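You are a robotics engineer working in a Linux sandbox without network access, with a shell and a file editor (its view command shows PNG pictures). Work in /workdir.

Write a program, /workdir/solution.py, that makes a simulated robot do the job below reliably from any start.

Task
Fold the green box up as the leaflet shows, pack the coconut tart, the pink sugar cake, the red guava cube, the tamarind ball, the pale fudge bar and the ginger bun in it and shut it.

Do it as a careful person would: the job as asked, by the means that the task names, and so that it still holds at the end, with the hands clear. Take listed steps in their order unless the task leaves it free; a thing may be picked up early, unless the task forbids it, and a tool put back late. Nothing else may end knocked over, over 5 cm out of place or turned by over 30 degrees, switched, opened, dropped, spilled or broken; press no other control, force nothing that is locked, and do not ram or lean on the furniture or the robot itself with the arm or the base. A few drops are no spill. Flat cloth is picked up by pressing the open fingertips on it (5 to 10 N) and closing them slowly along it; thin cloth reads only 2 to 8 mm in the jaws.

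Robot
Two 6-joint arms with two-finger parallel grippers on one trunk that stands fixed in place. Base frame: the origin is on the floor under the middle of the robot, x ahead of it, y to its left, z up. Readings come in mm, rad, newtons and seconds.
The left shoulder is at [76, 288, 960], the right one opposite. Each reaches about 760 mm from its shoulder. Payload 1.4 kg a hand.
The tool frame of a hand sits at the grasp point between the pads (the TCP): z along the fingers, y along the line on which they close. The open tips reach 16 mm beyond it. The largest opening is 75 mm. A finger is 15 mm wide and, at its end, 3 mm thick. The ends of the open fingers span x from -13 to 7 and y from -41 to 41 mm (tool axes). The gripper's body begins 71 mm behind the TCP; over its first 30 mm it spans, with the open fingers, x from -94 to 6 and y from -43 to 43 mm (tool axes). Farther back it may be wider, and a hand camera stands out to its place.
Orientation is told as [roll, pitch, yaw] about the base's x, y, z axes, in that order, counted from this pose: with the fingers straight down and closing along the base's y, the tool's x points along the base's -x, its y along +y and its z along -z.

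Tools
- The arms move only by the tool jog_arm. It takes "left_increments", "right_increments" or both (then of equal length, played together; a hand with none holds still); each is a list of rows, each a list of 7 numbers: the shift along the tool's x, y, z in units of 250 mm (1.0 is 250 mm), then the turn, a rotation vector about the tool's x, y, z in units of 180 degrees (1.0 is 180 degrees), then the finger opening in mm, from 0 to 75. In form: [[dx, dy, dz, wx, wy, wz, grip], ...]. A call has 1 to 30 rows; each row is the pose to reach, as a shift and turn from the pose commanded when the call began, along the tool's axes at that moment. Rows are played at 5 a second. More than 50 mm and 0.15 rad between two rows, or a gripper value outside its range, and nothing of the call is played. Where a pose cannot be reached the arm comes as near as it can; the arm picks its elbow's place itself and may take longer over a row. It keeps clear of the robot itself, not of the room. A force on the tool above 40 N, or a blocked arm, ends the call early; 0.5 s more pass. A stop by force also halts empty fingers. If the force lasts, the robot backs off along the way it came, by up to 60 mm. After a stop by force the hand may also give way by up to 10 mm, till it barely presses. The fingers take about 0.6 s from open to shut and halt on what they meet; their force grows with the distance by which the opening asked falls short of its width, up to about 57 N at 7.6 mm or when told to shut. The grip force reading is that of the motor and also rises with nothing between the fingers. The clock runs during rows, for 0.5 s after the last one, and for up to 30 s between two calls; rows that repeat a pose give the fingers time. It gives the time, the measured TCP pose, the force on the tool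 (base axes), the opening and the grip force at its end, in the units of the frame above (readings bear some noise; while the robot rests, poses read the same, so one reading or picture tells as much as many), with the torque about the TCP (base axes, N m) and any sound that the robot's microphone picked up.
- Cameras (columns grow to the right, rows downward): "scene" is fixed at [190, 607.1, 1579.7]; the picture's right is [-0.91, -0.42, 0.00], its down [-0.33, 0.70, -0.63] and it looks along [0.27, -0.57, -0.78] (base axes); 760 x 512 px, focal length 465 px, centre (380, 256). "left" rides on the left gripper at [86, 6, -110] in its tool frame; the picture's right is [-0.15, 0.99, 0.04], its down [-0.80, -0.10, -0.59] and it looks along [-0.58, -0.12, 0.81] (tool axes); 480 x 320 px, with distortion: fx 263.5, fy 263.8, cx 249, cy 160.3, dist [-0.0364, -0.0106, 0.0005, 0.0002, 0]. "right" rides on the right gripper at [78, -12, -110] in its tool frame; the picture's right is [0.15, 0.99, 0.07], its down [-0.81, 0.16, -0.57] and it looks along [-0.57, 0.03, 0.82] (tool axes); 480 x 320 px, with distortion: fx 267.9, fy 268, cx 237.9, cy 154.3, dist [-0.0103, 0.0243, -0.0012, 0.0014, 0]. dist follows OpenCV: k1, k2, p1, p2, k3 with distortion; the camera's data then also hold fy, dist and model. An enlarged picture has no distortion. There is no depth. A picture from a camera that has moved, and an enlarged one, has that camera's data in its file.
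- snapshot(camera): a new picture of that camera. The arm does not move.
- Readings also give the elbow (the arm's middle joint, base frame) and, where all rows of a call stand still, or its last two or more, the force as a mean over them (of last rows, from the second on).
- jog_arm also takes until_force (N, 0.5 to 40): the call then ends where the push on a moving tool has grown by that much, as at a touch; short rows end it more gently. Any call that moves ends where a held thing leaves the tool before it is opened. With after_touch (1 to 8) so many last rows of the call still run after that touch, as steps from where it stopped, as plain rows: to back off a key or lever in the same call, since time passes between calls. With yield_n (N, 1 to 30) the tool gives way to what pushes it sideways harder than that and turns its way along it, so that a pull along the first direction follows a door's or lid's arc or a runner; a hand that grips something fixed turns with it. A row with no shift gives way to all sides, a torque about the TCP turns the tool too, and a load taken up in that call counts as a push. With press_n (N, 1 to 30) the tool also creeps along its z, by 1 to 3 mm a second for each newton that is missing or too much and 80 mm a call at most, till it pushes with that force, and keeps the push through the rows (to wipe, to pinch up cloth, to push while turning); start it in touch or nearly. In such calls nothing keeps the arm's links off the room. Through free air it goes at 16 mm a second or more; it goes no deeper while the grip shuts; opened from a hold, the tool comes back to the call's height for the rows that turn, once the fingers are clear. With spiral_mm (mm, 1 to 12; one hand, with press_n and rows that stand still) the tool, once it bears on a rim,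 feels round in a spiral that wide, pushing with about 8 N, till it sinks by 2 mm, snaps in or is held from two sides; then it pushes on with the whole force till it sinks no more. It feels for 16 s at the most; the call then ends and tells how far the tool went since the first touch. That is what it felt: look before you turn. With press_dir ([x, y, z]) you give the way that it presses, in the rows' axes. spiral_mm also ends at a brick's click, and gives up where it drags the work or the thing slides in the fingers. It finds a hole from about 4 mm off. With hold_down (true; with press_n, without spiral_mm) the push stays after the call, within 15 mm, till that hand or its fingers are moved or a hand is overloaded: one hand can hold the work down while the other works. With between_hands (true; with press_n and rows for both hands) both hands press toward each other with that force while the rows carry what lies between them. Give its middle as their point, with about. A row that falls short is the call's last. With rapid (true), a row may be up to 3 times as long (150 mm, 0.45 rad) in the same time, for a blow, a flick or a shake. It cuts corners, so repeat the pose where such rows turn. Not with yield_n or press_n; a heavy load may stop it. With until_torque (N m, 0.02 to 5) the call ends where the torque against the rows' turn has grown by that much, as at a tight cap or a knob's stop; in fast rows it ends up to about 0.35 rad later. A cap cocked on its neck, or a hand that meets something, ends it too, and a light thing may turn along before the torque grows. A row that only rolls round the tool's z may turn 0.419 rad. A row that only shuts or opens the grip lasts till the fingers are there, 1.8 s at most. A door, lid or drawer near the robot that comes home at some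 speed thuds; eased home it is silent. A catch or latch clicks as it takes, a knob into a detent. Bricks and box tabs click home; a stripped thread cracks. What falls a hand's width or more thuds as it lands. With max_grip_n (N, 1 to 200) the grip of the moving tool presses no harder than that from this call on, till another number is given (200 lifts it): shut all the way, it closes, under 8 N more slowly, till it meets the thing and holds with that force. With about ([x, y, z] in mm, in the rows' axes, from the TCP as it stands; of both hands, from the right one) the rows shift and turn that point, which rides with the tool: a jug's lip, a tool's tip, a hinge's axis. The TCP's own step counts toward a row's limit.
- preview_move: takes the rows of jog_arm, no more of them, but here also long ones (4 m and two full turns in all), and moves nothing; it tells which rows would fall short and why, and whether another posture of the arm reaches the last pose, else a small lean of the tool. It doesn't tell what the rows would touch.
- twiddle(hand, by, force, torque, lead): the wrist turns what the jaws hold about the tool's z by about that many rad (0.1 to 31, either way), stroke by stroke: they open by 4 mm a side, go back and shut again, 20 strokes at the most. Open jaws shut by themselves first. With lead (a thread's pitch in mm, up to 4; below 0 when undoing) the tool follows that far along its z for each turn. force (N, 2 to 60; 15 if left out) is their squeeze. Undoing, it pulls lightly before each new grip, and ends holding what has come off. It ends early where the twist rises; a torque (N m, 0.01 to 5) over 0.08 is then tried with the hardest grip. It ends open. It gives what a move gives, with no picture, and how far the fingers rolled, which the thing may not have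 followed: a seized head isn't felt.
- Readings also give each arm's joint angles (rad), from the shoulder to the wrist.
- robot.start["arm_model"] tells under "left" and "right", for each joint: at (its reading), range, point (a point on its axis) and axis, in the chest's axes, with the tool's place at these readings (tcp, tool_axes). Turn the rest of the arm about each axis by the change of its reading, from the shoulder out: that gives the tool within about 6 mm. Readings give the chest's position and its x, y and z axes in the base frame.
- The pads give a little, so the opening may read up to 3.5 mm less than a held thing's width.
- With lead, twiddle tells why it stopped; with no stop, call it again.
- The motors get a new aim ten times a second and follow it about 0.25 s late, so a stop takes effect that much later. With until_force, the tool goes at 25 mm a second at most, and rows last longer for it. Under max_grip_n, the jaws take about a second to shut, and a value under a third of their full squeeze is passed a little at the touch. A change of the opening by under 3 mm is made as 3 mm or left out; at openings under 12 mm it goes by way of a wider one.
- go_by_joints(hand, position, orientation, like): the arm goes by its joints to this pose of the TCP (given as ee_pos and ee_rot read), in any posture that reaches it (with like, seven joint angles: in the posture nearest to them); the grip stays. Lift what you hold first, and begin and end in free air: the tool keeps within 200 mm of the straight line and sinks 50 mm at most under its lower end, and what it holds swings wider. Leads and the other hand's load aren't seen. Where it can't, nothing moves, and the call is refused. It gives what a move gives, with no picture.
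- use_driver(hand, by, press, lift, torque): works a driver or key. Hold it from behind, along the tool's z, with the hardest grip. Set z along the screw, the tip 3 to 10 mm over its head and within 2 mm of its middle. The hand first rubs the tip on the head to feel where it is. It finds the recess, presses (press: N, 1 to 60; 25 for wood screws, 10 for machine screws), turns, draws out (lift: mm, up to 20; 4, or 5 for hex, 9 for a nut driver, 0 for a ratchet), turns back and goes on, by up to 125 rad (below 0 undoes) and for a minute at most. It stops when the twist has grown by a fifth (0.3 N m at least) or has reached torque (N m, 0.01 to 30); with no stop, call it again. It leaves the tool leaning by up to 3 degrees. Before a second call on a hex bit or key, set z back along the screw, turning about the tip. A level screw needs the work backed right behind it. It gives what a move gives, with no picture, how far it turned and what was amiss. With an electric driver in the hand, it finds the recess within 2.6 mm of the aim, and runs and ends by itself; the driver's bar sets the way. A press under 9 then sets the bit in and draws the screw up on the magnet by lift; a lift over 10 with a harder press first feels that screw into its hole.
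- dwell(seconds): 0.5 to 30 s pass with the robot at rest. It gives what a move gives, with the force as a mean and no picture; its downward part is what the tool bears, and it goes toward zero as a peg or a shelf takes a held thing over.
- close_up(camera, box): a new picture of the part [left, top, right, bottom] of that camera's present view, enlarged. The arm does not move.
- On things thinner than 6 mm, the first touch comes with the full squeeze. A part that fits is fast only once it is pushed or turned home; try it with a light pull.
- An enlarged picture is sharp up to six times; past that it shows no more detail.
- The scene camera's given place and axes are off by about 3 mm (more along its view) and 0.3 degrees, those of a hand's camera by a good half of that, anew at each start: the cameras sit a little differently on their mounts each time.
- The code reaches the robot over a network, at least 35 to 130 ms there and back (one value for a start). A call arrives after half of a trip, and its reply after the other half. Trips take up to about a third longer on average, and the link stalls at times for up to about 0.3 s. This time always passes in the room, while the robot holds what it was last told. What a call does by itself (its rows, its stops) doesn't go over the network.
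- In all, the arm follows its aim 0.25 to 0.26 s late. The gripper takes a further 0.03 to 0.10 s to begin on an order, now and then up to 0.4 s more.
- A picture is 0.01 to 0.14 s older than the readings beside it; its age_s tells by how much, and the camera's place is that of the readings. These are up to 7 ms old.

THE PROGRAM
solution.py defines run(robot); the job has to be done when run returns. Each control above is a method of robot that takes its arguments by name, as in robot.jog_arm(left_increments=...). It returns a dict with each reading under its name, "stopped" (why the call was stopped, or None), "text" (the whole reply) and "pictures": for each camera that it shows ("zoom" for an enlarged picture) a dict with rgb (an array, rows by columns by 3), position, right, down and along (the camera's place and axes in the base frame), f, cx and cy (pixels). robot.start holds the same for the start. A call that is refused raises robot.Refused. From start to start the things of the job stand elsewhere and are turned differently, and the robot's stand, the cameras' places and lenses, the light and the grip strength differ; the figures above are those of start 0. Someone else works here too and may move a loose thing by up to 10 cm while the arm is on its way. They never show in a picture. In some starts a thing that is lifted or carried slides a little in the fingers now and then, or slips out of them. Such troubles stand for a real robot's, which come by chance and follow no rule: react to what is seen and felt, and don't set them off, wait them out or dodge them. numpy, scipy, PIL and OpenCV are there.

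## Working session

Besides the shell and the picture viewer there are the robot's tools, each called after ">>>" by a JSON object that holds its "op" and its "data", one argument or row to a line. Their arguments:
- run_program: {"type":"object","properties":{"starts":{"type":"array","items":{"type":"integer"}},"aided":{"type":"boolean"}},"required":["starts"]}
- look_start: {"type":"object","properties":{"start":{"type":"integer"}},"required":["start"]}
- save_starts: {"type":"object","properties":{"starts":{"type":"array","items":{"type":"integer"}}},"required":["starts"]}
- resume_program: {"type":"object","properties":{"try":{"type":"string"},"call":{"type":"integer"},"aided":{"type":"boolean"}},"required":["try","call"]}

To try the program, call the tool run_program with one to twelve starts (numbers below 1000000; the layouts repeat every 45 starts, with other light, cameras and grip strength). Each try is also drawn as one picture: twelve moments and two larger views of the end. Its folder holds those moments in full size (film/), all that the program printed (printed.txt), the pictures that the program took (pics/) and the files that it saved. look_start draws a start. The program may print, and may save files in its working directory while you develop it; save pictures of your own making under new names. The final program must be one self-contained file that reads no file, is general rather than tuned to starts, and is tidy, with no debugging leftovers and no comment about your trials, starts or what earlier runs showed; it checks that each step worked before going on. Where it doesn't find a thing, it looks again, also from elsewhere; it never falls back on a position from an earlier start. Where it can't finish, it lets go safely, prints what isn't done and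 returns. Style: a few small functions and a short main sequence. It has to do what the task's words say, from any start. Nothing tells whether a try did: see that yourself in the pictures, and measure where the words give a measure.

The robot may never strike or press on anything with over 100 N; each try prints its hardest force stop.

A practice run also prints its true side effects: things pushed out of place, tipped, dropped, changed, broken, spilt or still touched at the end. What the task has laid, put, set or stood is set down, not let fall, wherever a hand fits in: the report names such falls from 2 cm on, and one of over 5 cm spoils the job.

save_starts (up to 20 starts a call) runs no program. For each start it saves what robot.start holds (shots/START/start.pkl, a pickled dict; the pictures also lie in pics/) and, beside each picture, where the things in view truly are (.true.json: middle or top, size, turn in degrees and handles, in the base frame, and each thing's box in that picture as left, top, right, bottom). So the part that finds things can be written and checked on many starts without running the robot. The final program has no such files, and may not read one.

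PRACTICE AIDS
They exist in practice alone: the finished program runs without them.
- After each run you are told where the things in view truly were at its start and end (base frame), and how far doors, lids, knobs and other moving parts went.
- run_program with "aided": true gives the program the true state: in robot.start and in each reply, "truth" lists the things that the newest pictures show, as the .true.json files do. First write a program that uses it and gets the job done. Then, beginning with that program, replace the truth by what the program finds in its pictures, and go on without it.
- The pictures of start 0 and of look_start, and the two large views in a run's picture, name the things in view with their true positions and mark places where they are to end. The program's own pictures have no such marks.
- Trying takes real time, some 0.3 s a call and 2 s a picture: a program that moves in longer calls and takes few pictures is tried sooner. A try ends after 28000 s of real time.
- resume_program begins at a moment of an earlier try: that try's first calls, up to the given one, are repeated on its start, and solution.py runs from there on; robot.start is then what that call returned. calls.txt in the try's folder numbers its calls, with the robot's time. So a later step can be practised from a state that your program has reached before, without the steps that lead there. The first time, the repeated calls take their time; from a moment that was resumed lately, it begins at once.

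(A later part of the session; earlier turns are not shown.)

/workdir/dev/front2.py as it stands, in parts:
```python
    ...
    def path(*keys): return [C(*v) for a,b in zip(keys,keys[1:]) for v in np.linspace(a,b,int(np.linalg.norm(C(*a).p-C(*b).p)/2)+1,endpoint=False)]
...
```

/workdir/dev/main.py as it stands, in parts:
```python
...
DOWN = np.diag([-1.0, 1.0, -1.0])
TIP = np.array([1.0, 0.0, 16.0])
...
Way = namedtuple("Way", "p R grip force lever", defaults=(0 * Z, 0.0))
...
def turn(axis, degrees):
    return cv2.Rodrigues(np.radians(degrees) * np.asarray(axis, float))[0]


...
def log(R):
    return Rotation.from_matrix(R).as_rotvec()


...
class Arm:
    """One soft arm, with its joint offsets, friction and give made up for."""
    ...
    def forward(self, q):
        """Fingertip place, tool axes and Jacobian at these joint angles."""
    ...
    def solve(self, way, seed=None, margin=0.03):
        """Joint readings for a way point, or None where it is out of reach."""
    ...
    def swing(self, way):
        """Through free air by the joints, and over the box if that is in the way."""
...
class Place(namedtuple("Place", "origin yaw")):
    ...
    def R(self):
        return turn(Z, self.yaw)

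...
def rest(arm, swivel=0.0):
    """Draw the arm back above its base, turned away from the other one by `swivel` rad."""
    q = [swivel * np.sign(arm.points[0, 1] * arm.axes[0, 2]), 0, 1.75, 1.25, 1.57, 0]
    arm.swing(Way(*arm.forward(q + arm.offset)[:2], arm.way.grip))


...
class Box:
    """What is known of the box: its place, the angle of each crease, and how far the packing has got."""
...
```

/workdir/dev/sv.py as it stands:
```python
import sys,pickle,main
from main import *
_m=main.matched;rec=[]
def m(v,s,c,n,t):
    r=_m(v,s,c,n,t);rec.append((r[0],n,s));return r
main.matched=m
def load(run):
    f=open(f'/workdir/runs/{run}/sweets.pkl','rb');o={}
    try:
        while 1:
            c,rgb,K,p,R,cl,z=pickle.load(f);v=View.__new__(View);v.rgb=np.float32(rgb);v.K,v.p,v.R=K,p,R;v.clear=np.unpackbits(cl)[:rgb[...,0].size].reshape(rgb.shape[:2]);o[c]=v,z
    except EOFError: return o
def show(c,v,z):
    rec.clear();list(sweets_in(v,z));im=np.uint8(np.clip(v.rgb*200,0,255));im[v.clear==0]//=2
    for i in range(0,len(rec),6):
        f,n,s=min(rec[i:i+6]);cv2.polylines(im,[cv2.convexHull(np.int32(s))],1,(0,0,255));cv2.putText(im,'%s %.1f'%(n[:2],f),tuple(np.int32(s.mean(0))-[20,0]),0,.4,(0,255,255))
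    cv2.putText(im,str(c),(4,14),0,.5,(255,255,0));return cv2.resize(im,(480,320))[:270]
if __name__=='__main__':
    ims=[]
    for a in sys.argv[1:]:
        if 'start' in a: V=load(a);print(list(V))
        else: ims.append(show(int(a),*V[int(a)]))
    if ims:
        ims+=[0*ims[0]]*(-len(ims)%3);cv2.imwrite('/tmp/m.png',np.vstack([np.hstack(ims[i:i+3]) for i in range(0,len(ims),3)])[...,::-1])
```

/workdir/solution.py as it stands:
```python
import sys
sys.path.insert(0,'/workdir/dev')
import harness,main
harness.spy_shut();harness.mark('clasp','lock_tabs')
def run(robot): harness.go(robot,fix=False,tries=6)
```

>>> {"op": "run_program", "data": {
  "starts": [28,29,30,31,32,33,34,115],
  "aided": true
}}

```text
start 28: the program ran to its end; ended at 2182 s after 1077 calls; force stops 0; side effects: none; picture: runs/170_start28/film.png
truly, at the start (base frame, mm): green box middle [340.0, 138.0, 747.0], turned 39.0 degrees; coconut tart middle [589.0, -170.0, 760.0], turned 40.0 degrees; green box inside top [338.0, 139.0, 748.0], turned 39.0 degrees; pink sugar cake middle [551.0, -126.0, 762.0], turned 31.0 degrees; red guava cube middle [539.0, -242.0, 763.0], turned 112.0 degrees; tamarind ball middle [487.0, -172.0, 764.0], turned -7.0 degrees; pale fudge bar middle [509.0, -294.0, 759.0], turned -67.0 degrees; ginger bun middle [463.0, -226.0, 760.0], turned -177.0 degrees; green box front wall middle [405.0, 58.0, 747.0], turned to -0.0 degrees (shut 90.0, open 0.0); green box left side middle [240.0, 57.0, 747.0], turned to 0.0 degrees (shut 90.0, open 0.0); green box wall top middle [421.0, 38.0, 747.0], turned to -0.0 degrees (shut 90.0, open 0.0); green box left front ear middle [307.0, -25.0, 747.0], turned to 0.0 degrees (shut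 90.0, open 0.0); green box inner wall middle [436.0, 19.0, 747.0], turned to -0.0 degrees (shut 90.0, open 0.0); green box back wall middle [274.0, 218.0, 747.0], turned to -0.0 degrees (shut 90.0, open 0.0); green box left back ear middle [176.0, 136.0, 747.0], turned to 0.0 degrees (shut 90.0, open 0.0); green box right side middle [439.0, 219.0, 747.0], turned to 0.0 degrees (shut 90.0, open 0.0)
truly, at the end (base frame, mm): green box inside top [410.0, 205.0, 748.0], turned 67.0 degrees; green box back wall middle [336.0, 236.0, 768.0], turned to 89.0 degrees (shut 90.0, open 0.0); green box right lid wing middle [448.0, 301.0, 770.0], turned to 87.5 degrees (shut 90.0, open 0.0); green box right side middle [453.0, 303.0, 768.0], turned to 89.8 degrees (shut 90.0, open 0.0); green box lid middle [406.0, 207.0, 786.0], turned to 93.5 degrees (shut 90.0, open 0.0); baking tray middle [528.0, -194.0, 749.0], turned 139.0 degrees; green box wall top middle [484.0, 174.0, 790.0], turned to 80.2 degrees (shut 90.0, open 0.0); green box lid flap middle [474.0, 179.0, 766.0], turned to 97.1 degrees (shut 90.0, open 0.0); green box inner wall middle [480.0, 176.0, 770.0], turned to 98.7 degrees (shut 90.0, open 0.0)
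truly, parts that move: green box front wall turns from 90 (shut) to 0 (open) degrees: -0 at the start, -1.2 to 91.2 on the way, 89.4 at the end; green box left side turns from 90 (shut) to 0 (open) degrees: 0 at the start, 0 to 137.8 on the way, 89.6 at the end; green box wall top turns from 90 (shut) to 0 (open) degrees: -0 at the start, -0.1 to 98.9 on the way, 80.2 at the end; green box left front ear turns from 90 (shut) to 0 (open) degrees: 0 at the start, -4.8 to 149 on the way, 89.5 at the end; green box inner wall turns from 90 (shut) to 0 (open) degrees: -0 at the start, -0 to 111.4 on the way, 98.7 at the end; green box back wall turns from 90 (shut) to 0 (open) degrees: -0 at the start, -0.3 to 90.6 on the way, 89 at the end; green box left back ear turns from 90 (shut) to 0 (open) degrees: 0 at the start, -5 to 149.4 on the way, 92.3 at the end; green box right side turns from 90 (shut) to 0 (open) degrees: 0 at the start, 0 to 144.7 on the way, 89.8 at the end

start 29: the program ran to its end; ended at 1759 s after 900 calls; force stops 1, the hardest at 43 N; side effects: none; picture: runs/170_start29/film.png
truly, at the start (base frame, mm): green box middle [307.0, 136.0, 741.0], turned 0.0 degrees; coconut tart middle [537.0, -153.0, 754.0], turned -175.0 degrees; green box inside top [307.0, 138.0, 743.0], turned 0.0 degrees; pink sugar cake middle [467.0, -84.0, 756.0], turned 28.0 degrees; red guava cube middle [470.0, -207.0, 756.0], turned -150.0 degrees; tamarind ball middle [422.0, -138.0, 758.0], turned -43.0 degrees; pale fudge bar middle [455.0, -258.0, 754.0], turned -6.0 degrees; ginger bun middle [370.0, -198.0, 756.0], turned 103.0 degrees; green box front wall middle [308.0, 33.0, 741.0], turned to -0.0 degrees (shut 90.0, open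 0.0); green box wall top middle [308.0, 8.0, 741.0], turned to -0.0 degrees (shut 90.0, open 0.0); green box inner wall middle [309.0, -17.0, 741.0], turned to 0.0 degrees (shut 90.0, open 0.0); baking tray middle [447.0, -184.0, 744.0], turned 144.0 degrees; green box left front ear middle [180.0, 30.0, 741.0], turned to 0.0 degrees (shut 90.0, open 0.0); green box left side middle [179.0, 135.0, 741.0], turned to 0.0 degrees (shut 90.0, open 0.0); green box right front ear middle [436.0, 32.0, 741.0], turned to 0.0 degrees (shut 90.0, open 0.0); green box right side middle [435.0, 137.0, 741.0], turned to 0.0 degrees (shut 90.0, open 0.0)
truly, at the end (base frame, mm): green box inside top [408.0, 210.0, 743.0], turned 62.0 degrees; green box back wall middle [337.0, 248.0, 763.0], turned to 88.8 degrees (shut 90.0, open 0.0); green box right lid wing middle [454.0, 302.0, 765.0], turned to 87.5 degrees (shut 90.0, open 0.0); green box right side middle [459.0, 304.0, 763.0], turned to 89.9 degrees (shut 90.0, open 0.0); green box lid middle [405.0, 212.0, 781.0], turned to 93.8 degrees (shut 90.0, open 0.0); baking tray middle [447.0, -184.0, 744.0], turned 144.0 degrees; green box wall top middle [479.0, 173.0, 785.0], turned to 81.9 degrees (shut 90.0, open 0.0)
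truly, parts that move: green box front wall turns from 90 (shut) to 0 (open) degrees: -0 at the start, -0.7 to 91.5 on the way, 89.4 at the end; green box wall top turns from 90 (shut) to 0 (open) degrees: -0 at the start, -0.1 to 97.7 on the way, 81.9 at the end; green box inner wall turns from 90 (shut) to 0 (open) degrees: 0 at the start, 0 to 107.3 on the way, 97.1 at the end; green box left front ear turns from 90 (shut) to 0 (open) degrees: 0 at the start, -2.6 to 149.2 on the way, 89.5 at the end; green box left side turns from 90 (shut) to 0 (open) degrees: 0 at the start, 0 to 136.2 on the way, 89.6 at the end; green box right front ear turns from 90 (shut) to 0 (open) degrees: 0 at the start, -30.9 to 150 on the way, 89.6 at the end; green box right side turns from 90 (shut) to 0 (open) degrees: 0 at the start, 0 to 148.8 on the way, 89.9 at the end; green box back wall turns from 90 (shut) to 0 (open) degrees: -0 at the start, -0.7 to 90.6 on the way, 88.8 at the end

start 30: the program ran to its end; ended at 2008 s after 994 calls; force stops 1, the hardest at 58 N; side effects: none; picture: runs/170_start30/film.png
truly, at the start (base frame, mm): green box middle [362.0, 9.0, 741.0], turned 43.0 degrees; coconut tart middle [501.0, -296.0, 754.0], turned -108.0 degrees; green box inside top [361.0, 11.0, 743.0], turned 43.0 degrees; pink sugar cake middle [347.0, -349.0, 756.0], turned 21.0 degrees; red guava cube middle [399.0, -242.0, 757.0], turned 80.0 degrees; tamarind ball middle [404.0, -336.0, 757.0], turned 53.0 degrees; pale fudge bar middle [468.0, -231.0, 755.0], turned -60.0 degrees; ginger bun middle [319.0, -299.0, 755.0], turned -161.0 degrees; green box left side middle [268.0, -78.0, 741.0], turned to 0.0 degrees (shut 90.0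, open 0.0); green box left back ear middle [198.0, -3.0, 741.0], turned to 0.0 degrees (shut 90.0, open 0.0); green box back wall middle [291.0, 85.0, 741.0], turned to -0.0 degrees (shut 90.0, open 0.0); green box left front ear middle [340.0, -155.0, 741.0], turned to 0.0 degrees (shut 90.0, open 0.0); green box front wall middle [432.0, -66.0, 741.0], turned to -0.0 degrees (shut 90.0, open 0.0); green box lid middle [225.0, 157.0, 741.0], turned to 0.0 degrees (shut 90.0, open 0.0); green box wall top middle [449.0, -85.0, 741.0], turned to -0.0 degrees (shut 90.0, open 0.0); green box inner wall middle [466.0, -102.0, 741.0], turned to 0.0 degrees (shut 90.0, open 0.0)
truly, at the end (base frame, mm): green box inside top [415.0, 202.0, 743.0], turned 66.0 degrees; green box right back ear middle [378.0, 308.0, 763.0], turned to 92.0 degrees (shut 90.0, open 0.0); baking tray middle [402.0, -298.0, 744.0], turned -70.0 degrees; green box back wall middle [341.0, 234.0, 763.0], turned to 88.9 degrees (shut 90.0, open 0.0); green box right lid wing middle [454.0, 297.0, 764.0], turned to 87.4 degrees (shut 90.0, open 0.0); green box right side middle [459.0, 299.0, 763.0], turned to 89.6 degrees (shut 90.0, open 0.0); green box lid middle [411.0, 203.0, 781.0], turned to 93.6 degrees (shut 90.0, open 0.0); green box wall top middle [488.0, 170.0, 785.0], turned to 80.3 degrees (shut 90.0, open 0.0)
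truly, parts that move: green box left side turns from 90 (shut) to 0 (open) degrees: 0 at the start, 0 to 134 on the way, 89.6 at the end; green box left back ear turns from 90 (shut) to 0 (open) degrees: 0 at the start, -0.5 to 148.5 on the way, 92.1 at the end; green box back wall turns from 90 (shut) to 0 (open) degrees: -0 at the start, -0.3 to 90.6 on the way, 88.9 at the end; green box left front ear turns from 90 (shut) to 0 (open) degrees: 0 at the start, -0.6 to 148.8 on the way, 89.5 at the end; green box front wall turns from 90 (shut) to 0 (open) degrees: -0 at the start, -4.7 to 91 on the way, 89.4 at the end; green box lid turns from 90 (shut) to 0 (open) degrees: 0 at the start, -1.2 to 93.6 on the way, 93.6 at the end; green box wall top turns from 90 (shut) to 0 (open) degrees: -0 at the start, -0.1 to 98.8 on the way, 80.3 at the end; green box inner wall turns from 90 (shut) to 0 (open) degrees: 0 at the start, 0 to 110.9 on the way, 98.6 at the end

start 31: the program ran to its end; ended at 1839 s after 923 calls; force stops 0; side effects: none; picture: runs/170_start31/film.png
truly, at the start (base frame, mm): green box middle [400.0, 261.0, 745.0], turned 5.0 degrees; coconut tart middle [446.0, -160.0, 758.0], turned 139.0 degrees; green box inside top [400.0, 263.0, 746.0], turned 5.0 degrees; pink sugar cake middle [522.0, -166.0, 759.0], turned 33.0 degrees; red guava cube middle [506.0, -95.0, 760.0], turned 110.0 degrees; tamarind ball middle [431.0, -92.0, 761.0], turned -155.0 degrees; pale fudge bar middle [426.0, -10.0, 757.0], turned 52.0 degrees; ginger bun middle [503.0, 30.0, 758.0], turned 80.0 degrees; green box left front ear middle [282.0, 145.0, 745.0], turned to 0.0 degrees (shut 90.0, open 0.0); green box wall top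 middle [411.0, 133.0, 745.0], turned to -0.0 degrees (shut 90.0, open 0.0); green box front wall middle [409.0, 158.0, 745.0], turned to -0.0 degrees (shut 90.0, open 0.0); green box inner wall middle [413.0, 109.0, 745.0], turned to 0.0 degrees (shut 90.0, open 0.0); green box left side middle [272.0, 250.0, 745.0], turned to 0.0 degrees (shut 90.0, open 0.0); green box left back ear middle [264.0, 352.0, 745.0], turned to 0.0 degrees (shut 90.0, open 0.0); green box right front ear middle [537.0, 167.0, 745.0], turned to 0.0 degrees (shut 90.0, open 0.0); green box back wall middle [391.0, 364.0, 745.0], turned to -0.0 degrees (shut 90.0, open 0.0)
truly, at the end (base frame, mm): green box middle [411.0, 207.0, 745.0], turned 64.0 degrees; green box inside top [410.0, 207.0, 746.0], turned 64.0 degrees; green box back wall middle [337.0, 242.0, 766.0], turned to 88.7 degrees (shut 90.0, open 0.0); green box right side middle [457.0, 303.0, 766.0], turned to 89.9 degrees (shut 90.0, open 0.0); green box lid middle [406.0, 209.0, 784.0], turned to 93.9 degrees (shut 90.0, open 0.0); green box wall top middle [482.0, 173.0, 788.0], turned to 82.4 degrees (shut 90.0, open 0.0); green box lid flap middle [472.0, 177.0, 764.0], turned to 96.2 degrees (shut 90.0, open 0.0); green box left lid wing middle [363.0, 116.0, 768.0], turned to 87.4 degrees (shut 90.0, open 0.0); green box inner wall middle [478.0, 174.0, 768.0], turned to 96.6 degrees (shut 90.0, open 0.0); green box left side middle [365.0, 111.0, 766.0], turned to 89.6 degrees (shut 90.0, open 0.0); green box front wall middle [485.0, 171.0, 766.0], turned to 89.4 degrees (shut 90.0, open 0.0)
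truly, parts that move: green box left front ear turns from 90 (shut) to 0 (open) degrees: 0 at the start, -1.4 to 148.9 on the way, 89.5 at the end; green box wall top turns from 90 (shut) to 0 (open) degrees: -0 at the start, -0.1 to 98.7 on the way, 82.4 at the end; green box front wall turns from 90 (shut) to 0 (open) degrees: -0 at the start, -1.6 to 91 on the way, 89.4 at the end; green box inner wall turns from 90 (shut) to 0 (open) degrees: 0 at the start, 0 to 106.8 on the way, 96.6 at the end; green box left side turns from 90 (shut) to 0 (open) degrees: 0 at the start, 0 to 135.4 on the way, 89.6 at the end; green box left back ear turns from 90 (shut) to 0 (open) degrees: 0 at the start, -1.5 to 148.8 on the way, 91.7 at the end; green box right front ear turns from 90 (shut) to 0 (open) degrees: 0 at the start, -18.3 to 149.9 on the way, 89.6 at the end; green box back wall turns from 90 (shut) to 0 (open) degrees: -0 at the start, -0.8 to 90.6 on the way, 88.7 at the end

start 32: the program ran to its end; ended at 1919 s after 985 calls; force stops 3, the hardest at 43 N; side effects: sweet sugar cake broken; picture: runs/170_start32/film.png
truly, at the start (base frame, mm): green box middle [343.0, -8.0, 746.0], turned 3.0 degrees; coconut tart middle [583.0, -277.0, 759.0], turned 151.0 degrees; green box inside top [343.0, -6.0, 748.0], turned 3.0 degrees; pink sugar cake middle [524.0, -313.0, 759.0], turned -9.0 degrees; red guava cube middle [531.0, -205.0, 761.0], turned -97.0 degrees; tamarind ball middle [492.0, -254.0, 763.0], turned -132.0 degrees; pale fudge bar middle [452.0, -392.0, 759.0], turned 130.0 degrees; ginger bun middle [400.0, -318.0, 761.0], turned 89.0 degrees; green box left side middle [215.0, -14.0, 746.0], turned to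 0.0 degrees (shut 90.0, open 0.0); green box left back ear middle [211.0, 89.0, 746.0], turned to 0.0 degrees (shut 90.0, open 0.0); green box left front ear middle [221.0, -119.0, 746.0], turned to 0.0 degrees (shut 90.0, open 0.0); green box back wall middle [339.0, 95.0, 746.0], turned to -0.0 degrees (shut 90.0, open 0.0); green box front wall middle [348.0, -111.0, 746.0], turned to -0.0 degrees (shut 90.0, open 0.0); green box wall top middle [350.0, -136.0, 746.0], turned to -0.0 degrees (shut 90.0, open 0.0); green box inner wall middle [351.0, -160.0, 746.0], turned to 0.0 degrees (shut 90.0, open 0.0); green box left lid wing middle [216.0, 190.0, 746.0], turned to 0.0 degrees (shut 90.0, open 0.0)
truly, at the end (base frame, mm): green box inside top [419.0, 201.0, 748.0], turned 62.0 degrees; green box right back ear middle [389.0, 310.0, 768.0], turned to 89.4 degrees (shut 90.0, open 0.0); green box back wall middle [348.0, 239.0, 768.0], turned to 88.0 degrees (shut 90.0, open 0.0); baking tray middle [501.0, -294.0, 748.0], turned 135.0 degrees; green box right lid wing middle [464.0, 294.0, 769.0], turned to 87.5 degrees (shut 90.0, open 0.0); green box right side middle [470.0, 295.0, 768.0], turned to 89.9 degrees (shut 90.0, open 0.0); green box lid middle [415.0, 204.0, 786.0], turned to 94.6 degrees (shut 90.0, open 0.0)
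truly, parts that move: green box left side turns from 90 (shut) to 0 (open) degrees: 0 at the start, 0 to 131.5 on the way, 89.6 at the end; green box left back ear turns from 90 (shut) to 0 (open) degrees: 0 at the start, -0.5 to 149 on the way, 90.8 at the end; green box left front ear turns from 90 (shut) to 0 (open) degrees: 0 at the start, -0.7 to 149 on the way, 89.5 at the end; green box back wall turns from 90 (shut) to 0 (open) degrees: -0 at the start, -0.3 to 90.6 on the way, 88 at the end; green box front wall turns from 90 (shut) to 0 (open) degrees: -0 at the start, -6.2 to 91 on the way, 89.4 at the end; green box wall top turns from 90 (shut) to 0 (open) degrees: -0 at the start, -0.1 to 98.7 on the way, 80.8 at the end; green box inner wall turns from 90 (shut) to 0 (open) degrees: 0 at the start, 0 to 111.5 on the way, 98.1 at the end; green box left lid wing turns from 90 (shut) to 0 (open) degrees: 0 at the start, 0 to 98.6 on the way, 87.4 at the end

start 33: the program ran to its end; ended at 1802 s after 955 calls; force stops 2, the hardest at 40 N; side effects: none; picture: runs/170_start33/film.png
truly, at the start (base frame, mm): green box middle [312.0, 288.0, 741.0], turned -33.0 degrees; coconut tart middle [416.0, -68.0, 754.0], turned -46.0 degrees; green box inside top [313.0, 289.0, 743.0], turned -33.0 degrees; pink sugar cake middle [391.0, 12.0, 755.0], turned 38.0 degrees; red guava cube middle [299.0, -24.0, 757.0], turned -84.0 degrees; tamarind ball middle [329.0, -73.0, 758.0], turned -94.0 degrees; pale fudge bar middle [242.0, -107.0, 755.0], turned -63.0 degrees; ginger bun middle [225.0, -34.0, 755.0], turned 129.0 degrees; baking tray middle [311.0, -63.0, 744.0], turned 107.0 degrees; green box right side middle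 [420.0, 218.0, 741.0], turned to 0.0 degrees (shut 90.0, open 0.0); green box right front ear middle [362.0, 130.0, 741.0], turned to 0.0 degrees (shut 90.0, open 0.0); green box front wall middle [256.0, 202.0, 741.0], turned to -0.0 degrees (shut 90.0, open 0.0); green box wall top middle [242.0, 181.0, 741.0], turned to -0.0 degrees (shut 90.0, open 0.0); green box right back ear middle [476.0, 303.0, 741.0], turned to 0.0 degrees (shut 90.0, open 0.0); green box inner wall middle [229.0, 161.0, 741.0], turned to 0.0 degrees (shut 90.0, open 0.0); green box back wall middle [369.0, 374.0, 741.0], turned to -0.0 degrees (shut 90.0, open 0.0)
truly, at the end (base frame, mm): green box middle [372.0, 164.0, 741.0], turned 1.0 degrees; coconut tart middle [371.0, 203.0, 753.0], turned -18.0 degrees; green box inside top [372.0, 165.0, 743.0], turned 1.0 degrees; pink sugar cake middle [312.0, 200.0, 754.0], turned 52.0 degrees; red guava cube middle [282.0, -72.0, 757.0], turned -84.0 degrees; tamarind ball middle [430.0, 200.0, 757.0], turned -81.0 degrees; pale fudge bar middle [432.0, 143.0, 754.0], turned -130.0 degrees; ginger bun middle [225.0, -34.0, 755.0], turned 129.0 degrees; green box wall top middle [373.0, 85.0, 785.0], turned to 80.6 degrees (shut 90.0, open 0.0); green box left side middle [265.0, 162.0, 763.0], turned to 88.6 degrees (shut 90.0, open 0.0); green box inner wall middle [373.0, 89.0, 765.0], turned to 98.3 degrees (shut 90.0, open 0.0); green box front wall middle [373.0, 82.0, 763.0], turned to 89.4 degrees (shut 90.0, open 0.0); green box left back ear middle [288.0, 242.0, 763.0], turned to 87.7 degrees (shut 90.0, open 0.0); green box back wall middle [370.0, 263.0, 754.0], turned to 36.1 degrees (shut 90.0, open 0.0); green box right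 side middle [478.0, 165.0, 763.0], turned to 89.5 degrees (shut 90.0, open 0.0); green box left lid wing middle [257.0, 335.0, 824.0], turned to 52.0 degrees (shut 90.0, open 0.0)
truly, parts that move: green box right side turns from 90 (shut) to 0 (open) degrees: 0 at the start, 0 to 148 on the way, 89.5 at the end; green box right front ear turns from 90 (shut) to 0 (open) degrees: 0 at the start, -27.8 to 150.7 on the way, 89.5 at the end; green box front wall turns from 90 (shut) to 0 (open) degrees: -0 at the start, -0.9 to 91.1 on the way, 89.4 at the end; green box wall top turns from 90 (shut) to 0 (open) degrees: -0 at the start, -0.1 to 98.7 on the way, 80.6 at the end; green box right back ear turns from 90 (shut) to 0 (open) degrees: 0 at the start, -28.2 to 140.7 on the way, 84.5 at the end; green box inner wall turns from 90 (shut) to 0 (open) degrees: 0 at the start, 0 to 110.8 on the way, 98.3 at the end; green box back wall turns from 90 (shut) to 0 (open) degrees: -0 at the start, -0.6 to 78.1 on the way, 36.1 at the end; green box left side turns from 90 (shut) to 0 (open) degrees: 0 at the start, 0 to 134.8 on the way, 88.6 at the end
FAILED pack

start 34: the program ran to its end; ended at 1775 s after 926 calls; force stops 2, the hardest at 40 N; side effects: none; picture: runs/170_start34/film.png
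truly, at the start (base frame, mm): green box middle [422.0, 10.0, 732.0], turned -13.0 degrees; coconut tart middle [347.0, -307.0, 745.0], turned 167.0 degrees; green box inside top [423.0, 12.0, 734.0], turned -13.0 degrees; pink sugar cake middle [487.0, -345.0, 746.0], turned -165.0 degrees; red guava cube middle [432.0, -395.0, 746.0], turned 65.0 degrees; tamarind ball middle [427.0, -318.0, 749.0], turned 94.0 degrees; pale fudge bar middle [357.0, -403.0, 746.0], turned 170.0 degrees; ginger bun middle [503.0, -447.0, 746.0], turned -10.0 degrees; green box left front ear middle [274.0, -64.0, 732.0], turned to 0.0 degrees (shut 90.0, open 0.0); green box left side middle [297.0, 39.0, 732.0], turned to 0.0 degrees (shut 90.0, open 0.0); green box front wall middle [399.0, -90.0, 732.0], turned to -0.0 degrees (shut 90.0, open 0.0); green box wall top middle [394.0, -115.0, 732.0], turned to -0.0 degrees (shut 90.0, open 0.0); green box inner wall middle [388.0, -138.0, 732.0], turned to 0.0 degrees (shut 90.0, open 0.0); baking tray middle [429.0, -376.0, 735.0], turned 83.0 degrees; green box left back ear middle [320.0, 139.0, 732.0], turned to 0.0 degrees (shut 90.0, open 0.0); green box back wall middle [445.0, 111.0, 732.0], turned to -0.0 degrees (shut 90.0, open 0.0)
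truly, at the end (base frame, mm): green box inside top [415.0, 197.0, 734.0], turned 67.0 degrees; baking tray middle [430.0, -374.0, 735.0], turned 85.0 degrees; green box right back ear middle [376.0, 302.0, 754.0], turned to 90.4 degrees (shut 90.0, open 0.0); green box back wall middle [341.0, 228.0, 754.0], turned to 88.4 degrees (shut 90.0, open 0.0); green box right lid wing middle [453.0, 293.0, 755.0], turned to 87.4 degrees (shut 90.0, open 0.0); green box right side middle [458.0, 295.0, 754.0], turned to 89.5 degrees (shut 90.0, open 0.0); green box lid middle [411.0, 199.0, 772.0], turned to 94.1 degrees (shut 90.0, open 0.0)
truly, parts that move: green box left front ear turns from 90 (shut) to 0 (open) degrees: 0 at the start, -1 to 148.3 on the way, 89.5 at the end; green box left side turns from 90 (shut) to 0 (open) degrees: 0 at the start, 0 to 134 on the way, 89.6 at the end; green box front wall turns from 90 (shut) to 0 (open) degrees: -0 at the start, -1.1 to 91 on the way, 89.4 at the end; green box wall top turns from 90 (shut) to 0 (open) degrees: -0 at the start, -0.1 to 98.8 on the way, 79.8 at the end; green box inner wall turns from 90 (shut) to 0 (open) degrees: 0 at the start, 0 to 108.6 on the way, 99.1 at the end; green box left back ear turns from 90 (shut) to 0 (open) degrees: 0 at the start, -0.4 to 149.5 on the way, 89 at the end; green box back wall turns from 90 (shut) to 0 (open) degrees: -0 at the start, -0.5 to 89.7 on the way, 88.4 at the end; green box left lid wing turns from 90 (shut) to 0 (open) degrees: 0 at the start, 0 to 97.2 on the way, 87.4 at the end

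start 115: the program ran to its end; ended at 2105 s after 1067 calls; force stops 1, the hardest at 42 N; side effects: none; picture: runs/170_start115/film.png
truly, at the start (base frame, mm): green box middle [474.0, 180.0, 744.0], turned 169.0 degrees; coconut tart middle [628.0, -275.0, 756.0], turned 164.0 degrees; green box inside top [474.0, 178.0, 746.0], turned 169.0 degrees; pink sugar cake middle [677.0, -253.0, 757.0], turned -150.0 degrees; red guava cube middle [664.0, -331.0, 759.0], turned 156.0 degrees; tamarind ball middle [716.0, -348.0, 761.0], turned -3.0 degrees; pale fudge bar middle [746.0, -207.0, 758.0], turned -140.0 degrees; ginger bun middle [768.0, -294.0, 758.0], turned -48.0 degrees; green box right back ear middle [329.0, 104.0, 744.0], turned to 0.0 degrees (shut 90.0, open 0.0); green box right lid wing middle [319.0, 2.0, 744.0], turned to 0.0 degrees (shut 90.0, open 0.0); green box right side middle [348.0, 204.0, 744.0], turned to 0.0 degrees (shut 90.0, open 0.0); green box back wall middle [454.0, 78.0, 744.0], turned to -0.0 degrees (shut 90.0, open 0.0); green box lid middle [435.0, -18.0, 744.0], turned to 0.0 degrees (shut 90.0, open 0.0); green box lid flap middle [417.0, -110.0, 744.0], turned to 0.0 degrees (shut 90.0, open 0.0); green box right front ear middle [369.0, 308.0, 744.0], turned to 0.0 degrees (shut 90.0, open 0.0); green box left back ear middle [580.0, 55.0, 744.0], turned to 0.0 degrees (shut 90.0, open 0.0)
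truly, at the end (base frame, mm): green box inside top [419.0, 203.0, 746.0], turned 66.0 degrees; green box right back ear middle [381.0, 309.0, 766.0], turned to 89.5 degrees (shut 90.0, open 0.0); green box back wall middle [345.0, 236.0, 766.0], turned to 88.4 degrees (shut 90.0, open 0.0); green box right lid wing middle [458.0, 298.0, 768.0], turned to 87.4 degrees (shut 90.0, open 0.0); green box right side middle [463.0, 300.0, 766.0], turned to 89.5 degrees (shut 90.0, open 0.0); green box lid middle [415.0, 205.0, 784.0], turned to 94.1 degrees (shut 90.0, open 0.0); green box wall top middle [492.0, 171.0, 788.0], turned to 80.3 degrees (shut 90.0, open 0.0); green box lid flap middle [482.0, 176.0, 764.0], turned to 96.7 degrees (shut 90.0, open 0.0)
truly, parts that move: green box right back ear turns from 90 (shut) to 0 (open) degrees: 0 at the start, -25.9 to 149.5 on the way, 89.5 at the end; green box right lid wing turns from 90 (shut) to 0 (open) degrees: 0 at the start, 0 to 98.2 on the way, 87.4 at the end; green box right side turns from 90 (shut) to 0 (open) degrees: 0 at the start, 0 to 146.7 on the way, 89.5 at the end; green box back wall turns from 90 (shut) to 0 (open) degrees: -0 at the start, -0.5 to 90.6 on the way, 88.4 at the end; green box lid turns from 90 (shut) to 0 (open) degrees: 0 at the start, -0.4 to 94.1 on the way, 94.1 at the end; green box lid flap turns from 90 (shut) to 0 (open) degrees: 0 at the start, 0 to 163.4 on the way, 96.7 at the end; green box right front ear turns from 90 (shut) to 0 (open) degrees: 0 at the start, -25.4 to 150.2 on the way, 89.5 at the end; green box left back ear turns from 90 (shut) to 0 (open) degrees: 0 at the start, -1.7 to 147.9 on the way, 91.4 at the end
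```

```bash
cd /workdir; for s in 32 33; do echo == $s; sed -n '/STEP pack/,/STEP lid_over/p' runs/170_start$s/log.txt | grep -v ' look ' | sed 's/array//' | cut -c1-170; done
```

```text
== 32
682 STEP pack t 1397.3 real 1724
686 in 0 0
701 grips 42.8/2.8 42.8/2.1 42.8/2.3
701 pick ging 1 ging [-1.  1.] (1, ([-3., -2.])) tilt 24 w 42.8
714 in 1 851
729 grips 32.4/6.8 32.8/5.9 32.8/5.8
729 pick tama 1 tama [-1. -0.] (1, ([ 2., -1.])) tilt 18 w 32.8
745 in 2 1287
762 grips 31.0/1.2 31.0/1.4 31.0/1.3
762 pick pink 1 pink [-1.  1.] (1, ([-1., -3.])) tilt 9 w 31.0
778 in 3 1937
797 grips 42.1/1.6 42.1/1.2 42.1/1.6
797 pick coco 0 coco [3. 1.] (0, ([-5.,  1.])) tilt 15 w 42.1
812 in 4 2852
828 grips 32.4/5.5 32.4/5.5 32.4/5.6
828 pick red  1 red  [ 2. -1.] (1, ([-1., -0.])) tilt 6 w 32.4
846 in 5 3614 co 55 -22 t0 pi -60 40 t0 re -2 -24 t0 ta 0 41 t0 gi 58 32 t0
870 grips 24.5/6.4 24.5/5.9 24.5/5.7
870 pick pale 1 pale [-1.  2.] (1, ([-0., -4.])) tilt 0 w 24.5
885 in 6 4178 co 55 -21 t0 pi -59 40 t0 re -2 -23 t0 ta 0 42 t0 pa -59 -22 t0 gi 59 33 t0
885 STEP lid_over t 1743.2 real 2060
== 33
573 STEP pack t 1207.9 real 1510
577 in 0 0
590 grips 32.1/5.4 32.1/4.7 32.1/5.2
590 pick tama 1 tama [-7. -1.] (0, ([-3., -2.])) tilt 24 w 32.1
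605 in 1 474
612 pick red  1 red  [-1.  5.] (0, ([-26., -42.])) tilt None w 75.0
616 in 1 476
633 grips 37.7/1.8 39.4/5.2 39.4/5.0
633 pick coco 1 coco [-7. -1.] (0, ([ 0., -3.])) tilt 18 w 39.4
649 in 2 1281
665 grips 35.4/0.8 35.5/2.1 35.5/2.4
665 pick pink 1 pink [-4. -2.] (1, ([0., 1.])) tilt 12 w 35.5
676 in 3 2188
710 grips 24.7/3.5 24.7/2.8 24.7/3.3
710 pick pale 1 pale [-6.  1.] (0, ([-1., -1.])) tilt 15 w 24.7
725 in 4 2754
747 !! pack: right hand out of reach, approached as far as the arm can: row 2 (row 2: the arm would meet the robot's body; short by 13.0 mm and 0.017 rad)
764 in 4 2817
786 !! pack: right hand out of reach, approached as far as the arm can: row 2 (row 2: the arm would meet the robot's body; short by 12.0 mm and 0.017 rad)
803 in 4 2796
825 !! pack: right hand out of reach, approached as far as the arm can: row 2 (row 2: the arm would meet the robot's body; short by 11.0 mm and 0.017 rad)
842 in 4 2863
864 !! pack: right hand out of reach, approached as far as the arm can: row 2 (row 2: the arm would meet the robot's body; short by 13.0 mm and 0.017 rad)
881 in 4 2754
903 !! pack: right hand out of reach, approached as far as the arm can: row 2 (row 2: the arm would meet the robot's body; short by 12.0 mm and 0.017 rad)
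920 in 4 2743
942 !! pack: right hand out of reach, approached as far as the arm can: row 1 (row 1: the arm would meet the robot's body; short by 3.0 mm and 0.0 rad)
```

```bash
cd /workdir; for s in 28 29 30 31 32 33 34 115; do echo == $s; grep -E '!!|limit' runs/170_start$s/log.txt | sed -E 's/row.*limit//' | cut -c1-120 | head -8; done; for s in 28 29 30 31 34 115; do echo == $s; grep -E 'pick|grips' runs/170_start$s/log.txt | grep -v 'tilt None' | sed -E 's/\(.*\)//; s/\[.*\]//; s/^[0-9]+ (grips|pick ....)//; s/ w .*//' | paste - - | paste - - | cut -c1-200; done
```

```text
== 28
68 !! get_bearings: the right camera does not see the box well enough
136 !! get_bearings: the right camera does not see the box well enough
951 !! lid_over: the lid does not stand up
957 !! overview: the box does not look as it should
971 !! lid_over: the lid does not stand up
977 !! overview: the box does not look as it should
== 29
178 stop ['stroke:792']  at 43 N (the rea [-0.6, -0.5, 7.8] [-0.8, -0.2, 0.4] 69.2 75.0
== 30
259 stop ['catch:808']  at 58 N (the rea [-1.2, 0.3, 3.9] [-0.9, 0.0, 0.5] 22.5 75.0
== 31
== 32
82 stop ['drag:877']  at 40 N (the re [-0.2, 0.3, 1.1] [-0.9, 0.0, 0.6] 74.9 74.9
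110 stop ['stroke:792']  at 43 N (the rea [0.4, -0.7, 2.4] [-0.4, 0.3, 0.2] 69.8 74.9
244 !! sides_up: the fingers missed the panel
544 !! wings_up: the left hand cannot reach [530. 380. 839.]
590 stop ['catch:808']  at 40 N (the rea [-1.4, 0.5, 3.6] [0.6, -0.7, 1.6] 32.0 0.0
== 33
215 stop ['catch:808']  at 40 N (the rea [-0.4, -1.4, 3.4] [-0.2, 0.1, -0.2] 31.6 75.0
483 stop ['catch:808']  at 40 N (the rea [-1.7, 0.7, 3.9] [-0.7, -0.6, 0.7] 21.9 0.0
747 !! pack: right hand out of reach, approached as far as the arm can: row 2 (row 2: the arm would meet the robot's bod
786 !! pack: right hand out of reach, approached as far as the arm can: row 2 (row 2: the arm would meet the robot's bod
825 !! pack: right hand out of reach, approached as far as the arm can: row 2 (row 2: the arm would meet the robot's bod
864 !! pack: right hand out of reach, approached as far as the arm can: row 2 (row 2: the arm would meet the robot's bod
903 !! pack: right hand out of reach, approached as far as the arm can: row 2 (row 2: the arm would meet the robot's bod
942 !! pack: right hand out of reach, approached as far as the arm can: row 1 (row 1: the arm would meet the robot's bod
== 34
115 stop ['stroke:792']  at 40 N (the rea [-1.7, -0.9, 8.2] [-0.1, 0.1, 0.0] 70.7 74.9
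479 stop ['catch:808']  at 40 N (the rea [-2.1, 1.4, 4.0] [-0.6, -0.7, -0.1] 21.7 0.0
== 115
131 stop ['catch:808']  at 42 N (the rea [-1.8, 0.9, 3.9] [0.2, 0.4, -0.2] 22.3 75.0
448 !! wings_up: the fingers missed the panel
== 28
 40.3/1.6 40.3/1.4 40.3/1.0	 1 ging   tilt 27	 37.0/3.2 37.0/2.3 37.0/3.1	 1 pink   tilt 18
 30.7/3.2 30.7/3.0 30.7/3.8	 1 tama   tilt 12	 23.4/4.9 23.4/5.3 23.4/5.0	 1 pale   tilt 15
 34.6/2.9 34.6/2.2 34.6/2.4	 1 red    tilt 9	 41.9/1.3 36.0/4.1 36.0/5.0	 1 coco   tilt 15
== 29
 44.5/1.1 44.5/2.1 44.5/1.7	 1 ging   tilt 30	 30.7/3.7 30.7/3.5 30.7/3.1	 1 tama   tilt 21
 27.3/2.8 27.3/3.2 27.3/3.4	 1 pale   tilt 15	 32.3/1.4 32.3/1.6 32.3/1.2	 1 red    tilt 18
 29.7/2.6 29.7/2.8 29.5/2.1	 1 pink   tilt 9	 45.6/0.7 41.4/3.9 41.4/4.0	 1 coco   tilt 9
== 30
 30.9/5.8 30.9/6.0 30.9/5.0	 1 red    tilt 27	 45.9/0.3 45.9/0.9 42.9/6.3	 1 pale   tilt 18
 44.1/1.0 44.1/1.2 44.1/1.3	 1 coco   tilt 12	 42.9/2.9 42.9/3.4 42.9/3.0	 1 ging   tilt 15
 34.2/2.0 34.2/1.2 34.2/1.8	 1 pink   tilt 9	 33.0/5.7 33.0/5.5 33.0/5.1	 1 tama   tilt 0
== 31
 41.0/1.3 41.0/1.8 41.0/1.4	 0 coco   tilt 30	 33.3/2.9 33.3/3.4 33.3/3.3	 1 tama   tilt 21
 32.3/1.8 32.3/2.3 32.3/2.3	 1 red    tilt 15	 42.2/1.4 42.2/1.1 37.4/5.9	 1 ging   tilt 18
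 26.2/2.3 26.2/2.1 26.2/2.3	 1 pale   tilt 9	 33.3/0.8 29.8/3.9 29.8/4.0	 1 pink   tilt 3
== 34
 35.0/3.7 35.0/3.6 35.0/4.1	 1 tama   tilt 24	 31.8/6.2 31.8/6.2 31.8/6.0	 1 red    tilt 18
 31.8/1.1 31.8/1.5 31.8/1.0	 1 pink   tilt 12	 42.0/1.1 37.4/4.5 37.4/4.4	 1 ging   tilt 15
 45.1/0.9 41.3/0.9 36.8/5.6	 1 coco   tilt 6	 25.5/6.1 25.5/5.4 25.5/5.7	 1 pale   tilt 0
== 115
 43.2/1.5 43.2/1.6 38.7/4.8	 1 coco   tilt 27	 31.4/5.9 31.5/6.3 31.5/6.1	 1 red    tilt 30
 32.3/4.0 32.3/4.1 32.3/4.3	 1 tama   tilt 42	 30.6/2.4 30.4/1.7 30.4/1.8	 1 pink   tilt 36
 24.6/5.4 23.0/5.7 23.0/5.9	 0 pale   tilt 48	 38.9/1.8 38.9/2.3 38.9/1.8	 1 ging   tilt 48
```

```bash
cd /workdir; printf 'def run(robot):\n    pass\n' > solution.py
```

```text
(no output)
```

>>> {"op": "resume_program", "data": {
  "try": "170_start32",
  "call": 1
}}

```text
start 32: the program ran to its end; ended at 2 s after 0 calls; force stops 0; side effects: none; picture: runs/171_start32/film.png
truly, at the start (base frame, mm): green box middle [343.0, -8.0, 746.0], turned 3.0 degrees; coconut tart middle [583.0, -277.0, 759.0], turned 151.0 degrees; green box inside top [343.0, -6.0, 748.0], turned 3.0 degrees; pink sugar cake middle [524.0, -313.0, 759.0], turned -9.0 degrees; red guava cube middle [531.0, -205.0, 761.0], turned -97.0 degrees; tamarind ball middle [492.0, -254.0, 763.0], turned -132.0 degrees; pale fudge bar middle [452.0, -392.0, 759.0], turned 130.0 degrees; ginger bun middle [400.0, -318.0, 761.0], turned 89.0 degrees; green box left side middle [215.0, -14.0, 746.0], turned to 0.0 degrees (shut 90.0, open 0.0); green box left back ear middle [211.0, 89.0, 746.0], turned to 0.0 degrees (shut 90.0, open 0.0); green box left front ear middle [221.0, -119.0, 746.0], turned to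 0.0 degrees (shut 90.0, open 0.0); green box back wall middle [339.0, 95.0, 746.0], turned to -0.0 degrees (shut 90.0, open 0.0); green box front wall middle [348.0, -111.0, 746.0], turned to -0.0 degrees (shut 90.0, open 0.0); green box wall top middle [350.0, -136.0, 746.0], turned to -0.0 degrees (shut 90.0, open 0.0); green box inner wall middle [351.0, -160.0, 746.0], turned to 0.0 degrees (shut 90.0, open 0.0); green box left lid wing middle [216.0, 190.0, 746.0], turned to 0.0 degrees (shut 90.0, open 0.0)
truly, at the end (base frame, mm): green box middle [343.0, -8.0, 746.0], turned 3.0 degrees; coconut tart middle [583.0, -277.0, 759.0], turned 151.0 degrees; green box inside top [343.0, -6.0, 748.0], turned 3.0 degrees; pink sugar cake middle [524.0, -313.0, 759.0], turned -9.0 degrees; red guava cube middle [531.0, -205.0, 761.0], turned -97.0 degrees; tamarind ball middle [492.0, -254.0, 763.0], turned -132.0 degrees; pale fudge bar middle [452.0, -392.0, 759.0], turned 130.0 degrees; ginger bun middle [400.0, -318.0, 761.0], turned 89.0 degrees; green box left side middle [215.0, -14.0, 746.0], turned to 0.0 degrees (shut 90.0, open 0.0); green box left back ear middle [211.0, 89.0, 746.0], turned to 0.0 degrees (shut 90.0, open 0.0); green box left front ear middle [221.0, -119.0, 746.0], turned to 0.0 degrees (shut 90.0, open 0.0); green box back wall middle [339.0, 95.0, 746.0], turned to -0.0 degrees (shut 90.0, open 0.0); green box front wall middle [348.0, -111.0, 746.0], turned to -0.0 degrees (shut 90.0, open 0.0); green box wall top middle [350.0, -136.0, 746.0], turned to -0.0 degrees (shut 90.0, open 0.0); green box inner wall middle [351.0, -160.0, 746.0], turned to 0.0 degrees (shut 90.0, open 0.0); green box left lid wing middle [216.0, 190.0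, 746.0], turned to 0.0 degrees (shut 90.0, open 0.0)
truly, parts that move: green box left side turns from 90 (shut) to 0 (open) degrees: 0 at the start, 0 to 0 on the way, 0 at the end; green box left back ear turns from 90 (shut) to 0 (open) degrees: 0 at the start, 0 to 0 on the way, 0 at the end; green box left front ear turns from 90 (shut) to 0 (open) degrees: 0 at the start, 0 to 0 on the way, 0 at the end; green box back wall turns from 90 (shut) to 0 (open) degrees: -0 at the start, -0 to -0 on the way, -0 at the end; green box front wall turns from 90 (shut) to 0 (open) degrees: -0 at the start, -0 to -0 on the way, -0 at the end; green box wall top turns from 90 (shut) to 0 (open) degrees: -0 at the start, -0 to -0 on the way, -0 at the end; green box inner wall turns from 90 (shut) to 0 (open) degrees: 0 at the start, 0 to 0 on the way, 0 at the end; green box left lid wing turns from 90 (shut) to 0 (open) degrees: 0 at the start, 0 to 0 on the way, 0 at the end
```

```bash
cd /workdir; cp dev/main.py solution.py
```

```text
(no output)
```

```bash
cd /workdir/dev; sed -n '725,750p' ../runs/170_start33/calls.txt | awk '{printf "%s:%s ", $1,substr($4,1,3)}'; python sv.py 170_start33 | cut -c1-330; sed -n 1,75p ../src/b_see.py
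```

```text
725:jog 726:jog 727:sna 728:jog 729:sna 730:jog 731:sna 732:jog 733:sna 734:jog 735:sna 736:jog 737:sna 738:jog 739:sna 740:jog 741:sna 742:jog 743:sna 744:jog 745:sna 746:jog 747:jog 748:jog 749:jog 750:jog [579, 581, 584, 607, 609, 612, 618, 620, 623, 651, 653, 656, 678, 680, 682, 684, 686, 688, 690, 692, 694, 696, 698, 701, 727, 729, 731, 733, 735, 737, 739, 741, 743, 745, 766, 768, 770, 772, 774, 776, 778, 780, 782, 784, 805, 807, 809, 811, 813, 815, 817, 819, 821, 823, 844, 846, 848, 850, 852, 854, 856, 858, 860, 862, 883, 885,


# ---------------------------------------------------------------- seeing the box

class Place(namedtuple("Place", "origin yaw")):
    """Where the box is: the table under the middle of its base, with y toward the lid."""

    @property
    def R(self):
        return turn(Z, self.yaw)

    def at(self, x, y, z=0.0):
        return self.origin + self.R @ [x, y, z]

    def moved(self, x, y, yaw=0.0):
        return Place(np.array([x, y, self.origin[2]]), yaw)

    def toward(self, goal, share):
        """Part of the way to another place, turning about the middle of the flat blank."""
        yaw = self.yaw + share * (goal.yaw - self.yaw)
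        return Place((1 - share) * self.at(*MIDDLE) + share * goal.at(*MIDDLE) - turn(Z, yaw) @ MIDDLE, yaw)


Panel = namedtuple("Panel", "parent hinge out outline")


def blank():
    """The panels of the flat box, each with the crease by which it hangs on its parent."""
    def mirrored(*half):
        return np.array(half + tuple((-x, y) for x, y in half[::-1]))
    panels = {
        "base": Panel(None, 81.5 * Y, -Y, mirrored((106.5, -81.5), (106.5, 81.5))),
        "front": Panel("base", -81.5 * Y, -Y, mirrored((106.5, -124), (106.5, -81.5))),
        "top": Panel("front", -124 * Y, -Y, mirrored((102.6, -131.3), (103, -124))),
        "inner": Panel("top", -131.3 * Y, -Y, mirrored(
            (40.7, -171.8), (42.5, -174.7), (73.5, -174.7), (75.3, -171.8), (100, -171.8), (102.6, -131.3))),
        "back": Panel(None, 81.5 * Y, Y, mirrored((106.2, 81.5), (106.2, 125))),
        "lid": Panel("back", 125 * Y, Y, mirrored((102, 125), (102, 277.5))),
        "flap": Panel("lid", 277.5 * Y, Y, mirrored((97, 277.5), (85.2, 312.3)))}
    for side, which in (NEAR, "near "), (FAR, "far "):
        for name, parent, hinge, out, *outline in (
                ("side", "base", 106.5, side * X, (106.5, -78.5), (149, -78.5), (149, 78.5), (106.5, 78.5)),
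                ("front ear", which + "side", 78.5, -Y,
                 (109.3, -78.5), (109.3, -133.3), (137.2, -133.3), (147.2, -113.5), (147.2, -78.5)),
                ("back ear", which + "side", 78.5, Y,
                 (109.3, 78.5), (147.2, 78.5), (147.2, 109.5), (137.2, 129.2), (109.3, 129.2)),
                ("wing", "lid", 102, side * X,
                 (102, 131.8), (113, 136), (124, 148.5), (136.6, 169.7), (136.6, 257.7), (102, 271.3))):
            panels[which + name] = Panel(parent, hinge * out, out, np.array(outline[::side]) * [side, 1])
    return panels


PANELS = blank()
MIDDLE = 70 * Y
INDEX = {name: i for i, name in enumerate(PANELS)}
CHART = np.full((1200, 1200), -1, np.int16)
for _name, _panel in PANELS.items():
    cv2.fillPoly(CHART, [np.int32(np.round(2 * _panel.outline + 400))], INDEX[_name])


def panel_at(points):
    column, row = np.clip(2 * points[..., :2] + 400.5, 0, 1199).astype(int).T
    return CHART[row, column].T


def rim_points():
    """Points around all panels, once for each face: panel, face, place, outward direction, whether cut."""
    found = []
    for i, panel in enumerate(PANELS.values()):
        corners = np.pad(panel.outline, ((0, 0), (0, 1)))
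        for a, b in zip(corners, np.roll(corners, -1, 0)):
            count = int(np.linalg.norm(b - a) / 7)
            found += [(i, face, a + (b - a) * (k + 0.5) / count, np.cross(unit(b - a), Z))
                      for k in range(count) for face in (-1, 1)]
    owner, face, points, out = map(np.array, zip(*found))
```

```bash
cd /workdir/dev; python sv.py 170_start33 727 729 731 741 743 745 >/dev/null
```

```text
(no output)
```

View /tmp/m.png

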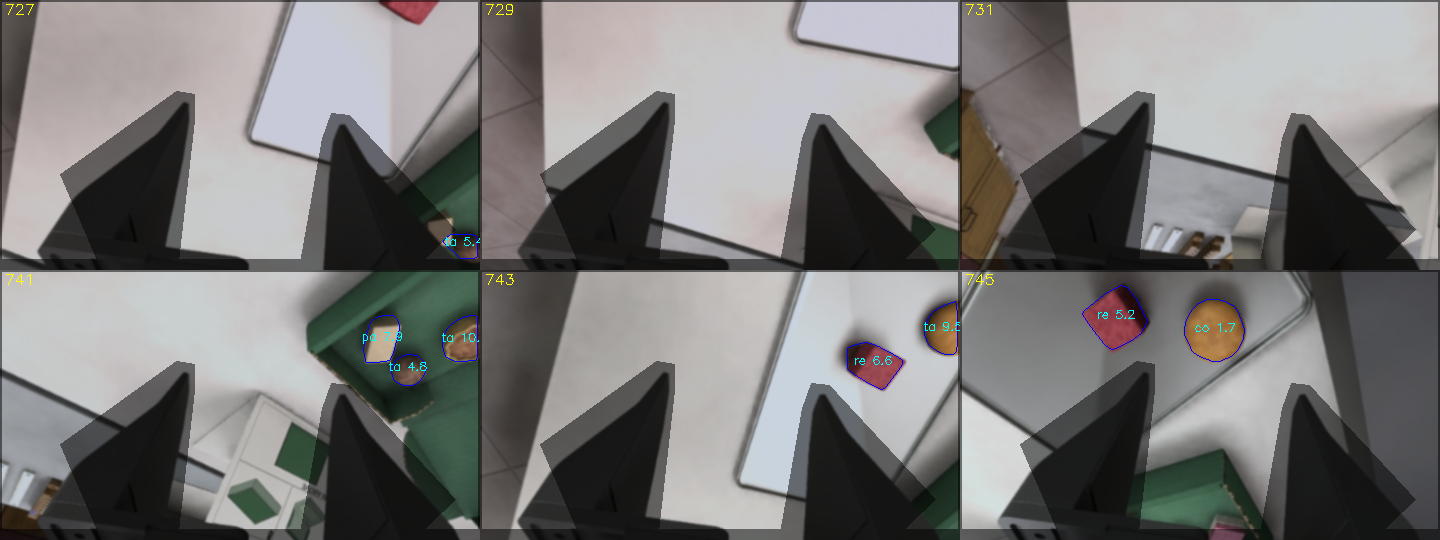

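```bash
cd /workdir/dev; cat > x11.py <<'E'
import sys,pickle
sys.path.insert(0,'/workdir/dev')
from main import *
def run(robot):
    box=Box(robot);L,R=Arm(robot,'left',box),Arm(robot,'right',box);L.other,R.other=R,L
    box.state[:2]=500,500
    rest(L,0.8);R.swing(Way(np.array([360,-90,860.]),turn(Z,55)@DOWN,75));out=[];rng=np.random.default_rng(0)
    p0,R0,_=R.forward(R.command)
    for i in range(420):
        yaw,tilt=rng.uniform(-30,150),rng.uniform(-25,25);p=rng.uniform([200,-200,750],[270,20,800])
        Rw=turn(Z,yaw)@turn(Y,-tilt)@DOWN
        if R.solve(Way(p,Rw,0)) is None: continue
        rows=[np.r_[(R0.T@(a-Rw@TIP-p0)+TIP)/250,log(R0.T@Rw)/np.pi,75].tolist() for a in (p*[0,1,1]+[350,0,0],p)]
        t=robot.preview_move(right_increments=rows)['text'];out.append((p,yaw,tilt,t))
    pickle.dump(out,open('/tmp/prev.pkl','wb'))
E
cp x11.py ../solution.py
```

```text
(no output)
```

>>> {"op": "resume_program", "data": {
  "try": "170_start33",
  "call": 0
}}

```text
refused: call: 1 to 955 in that try
```

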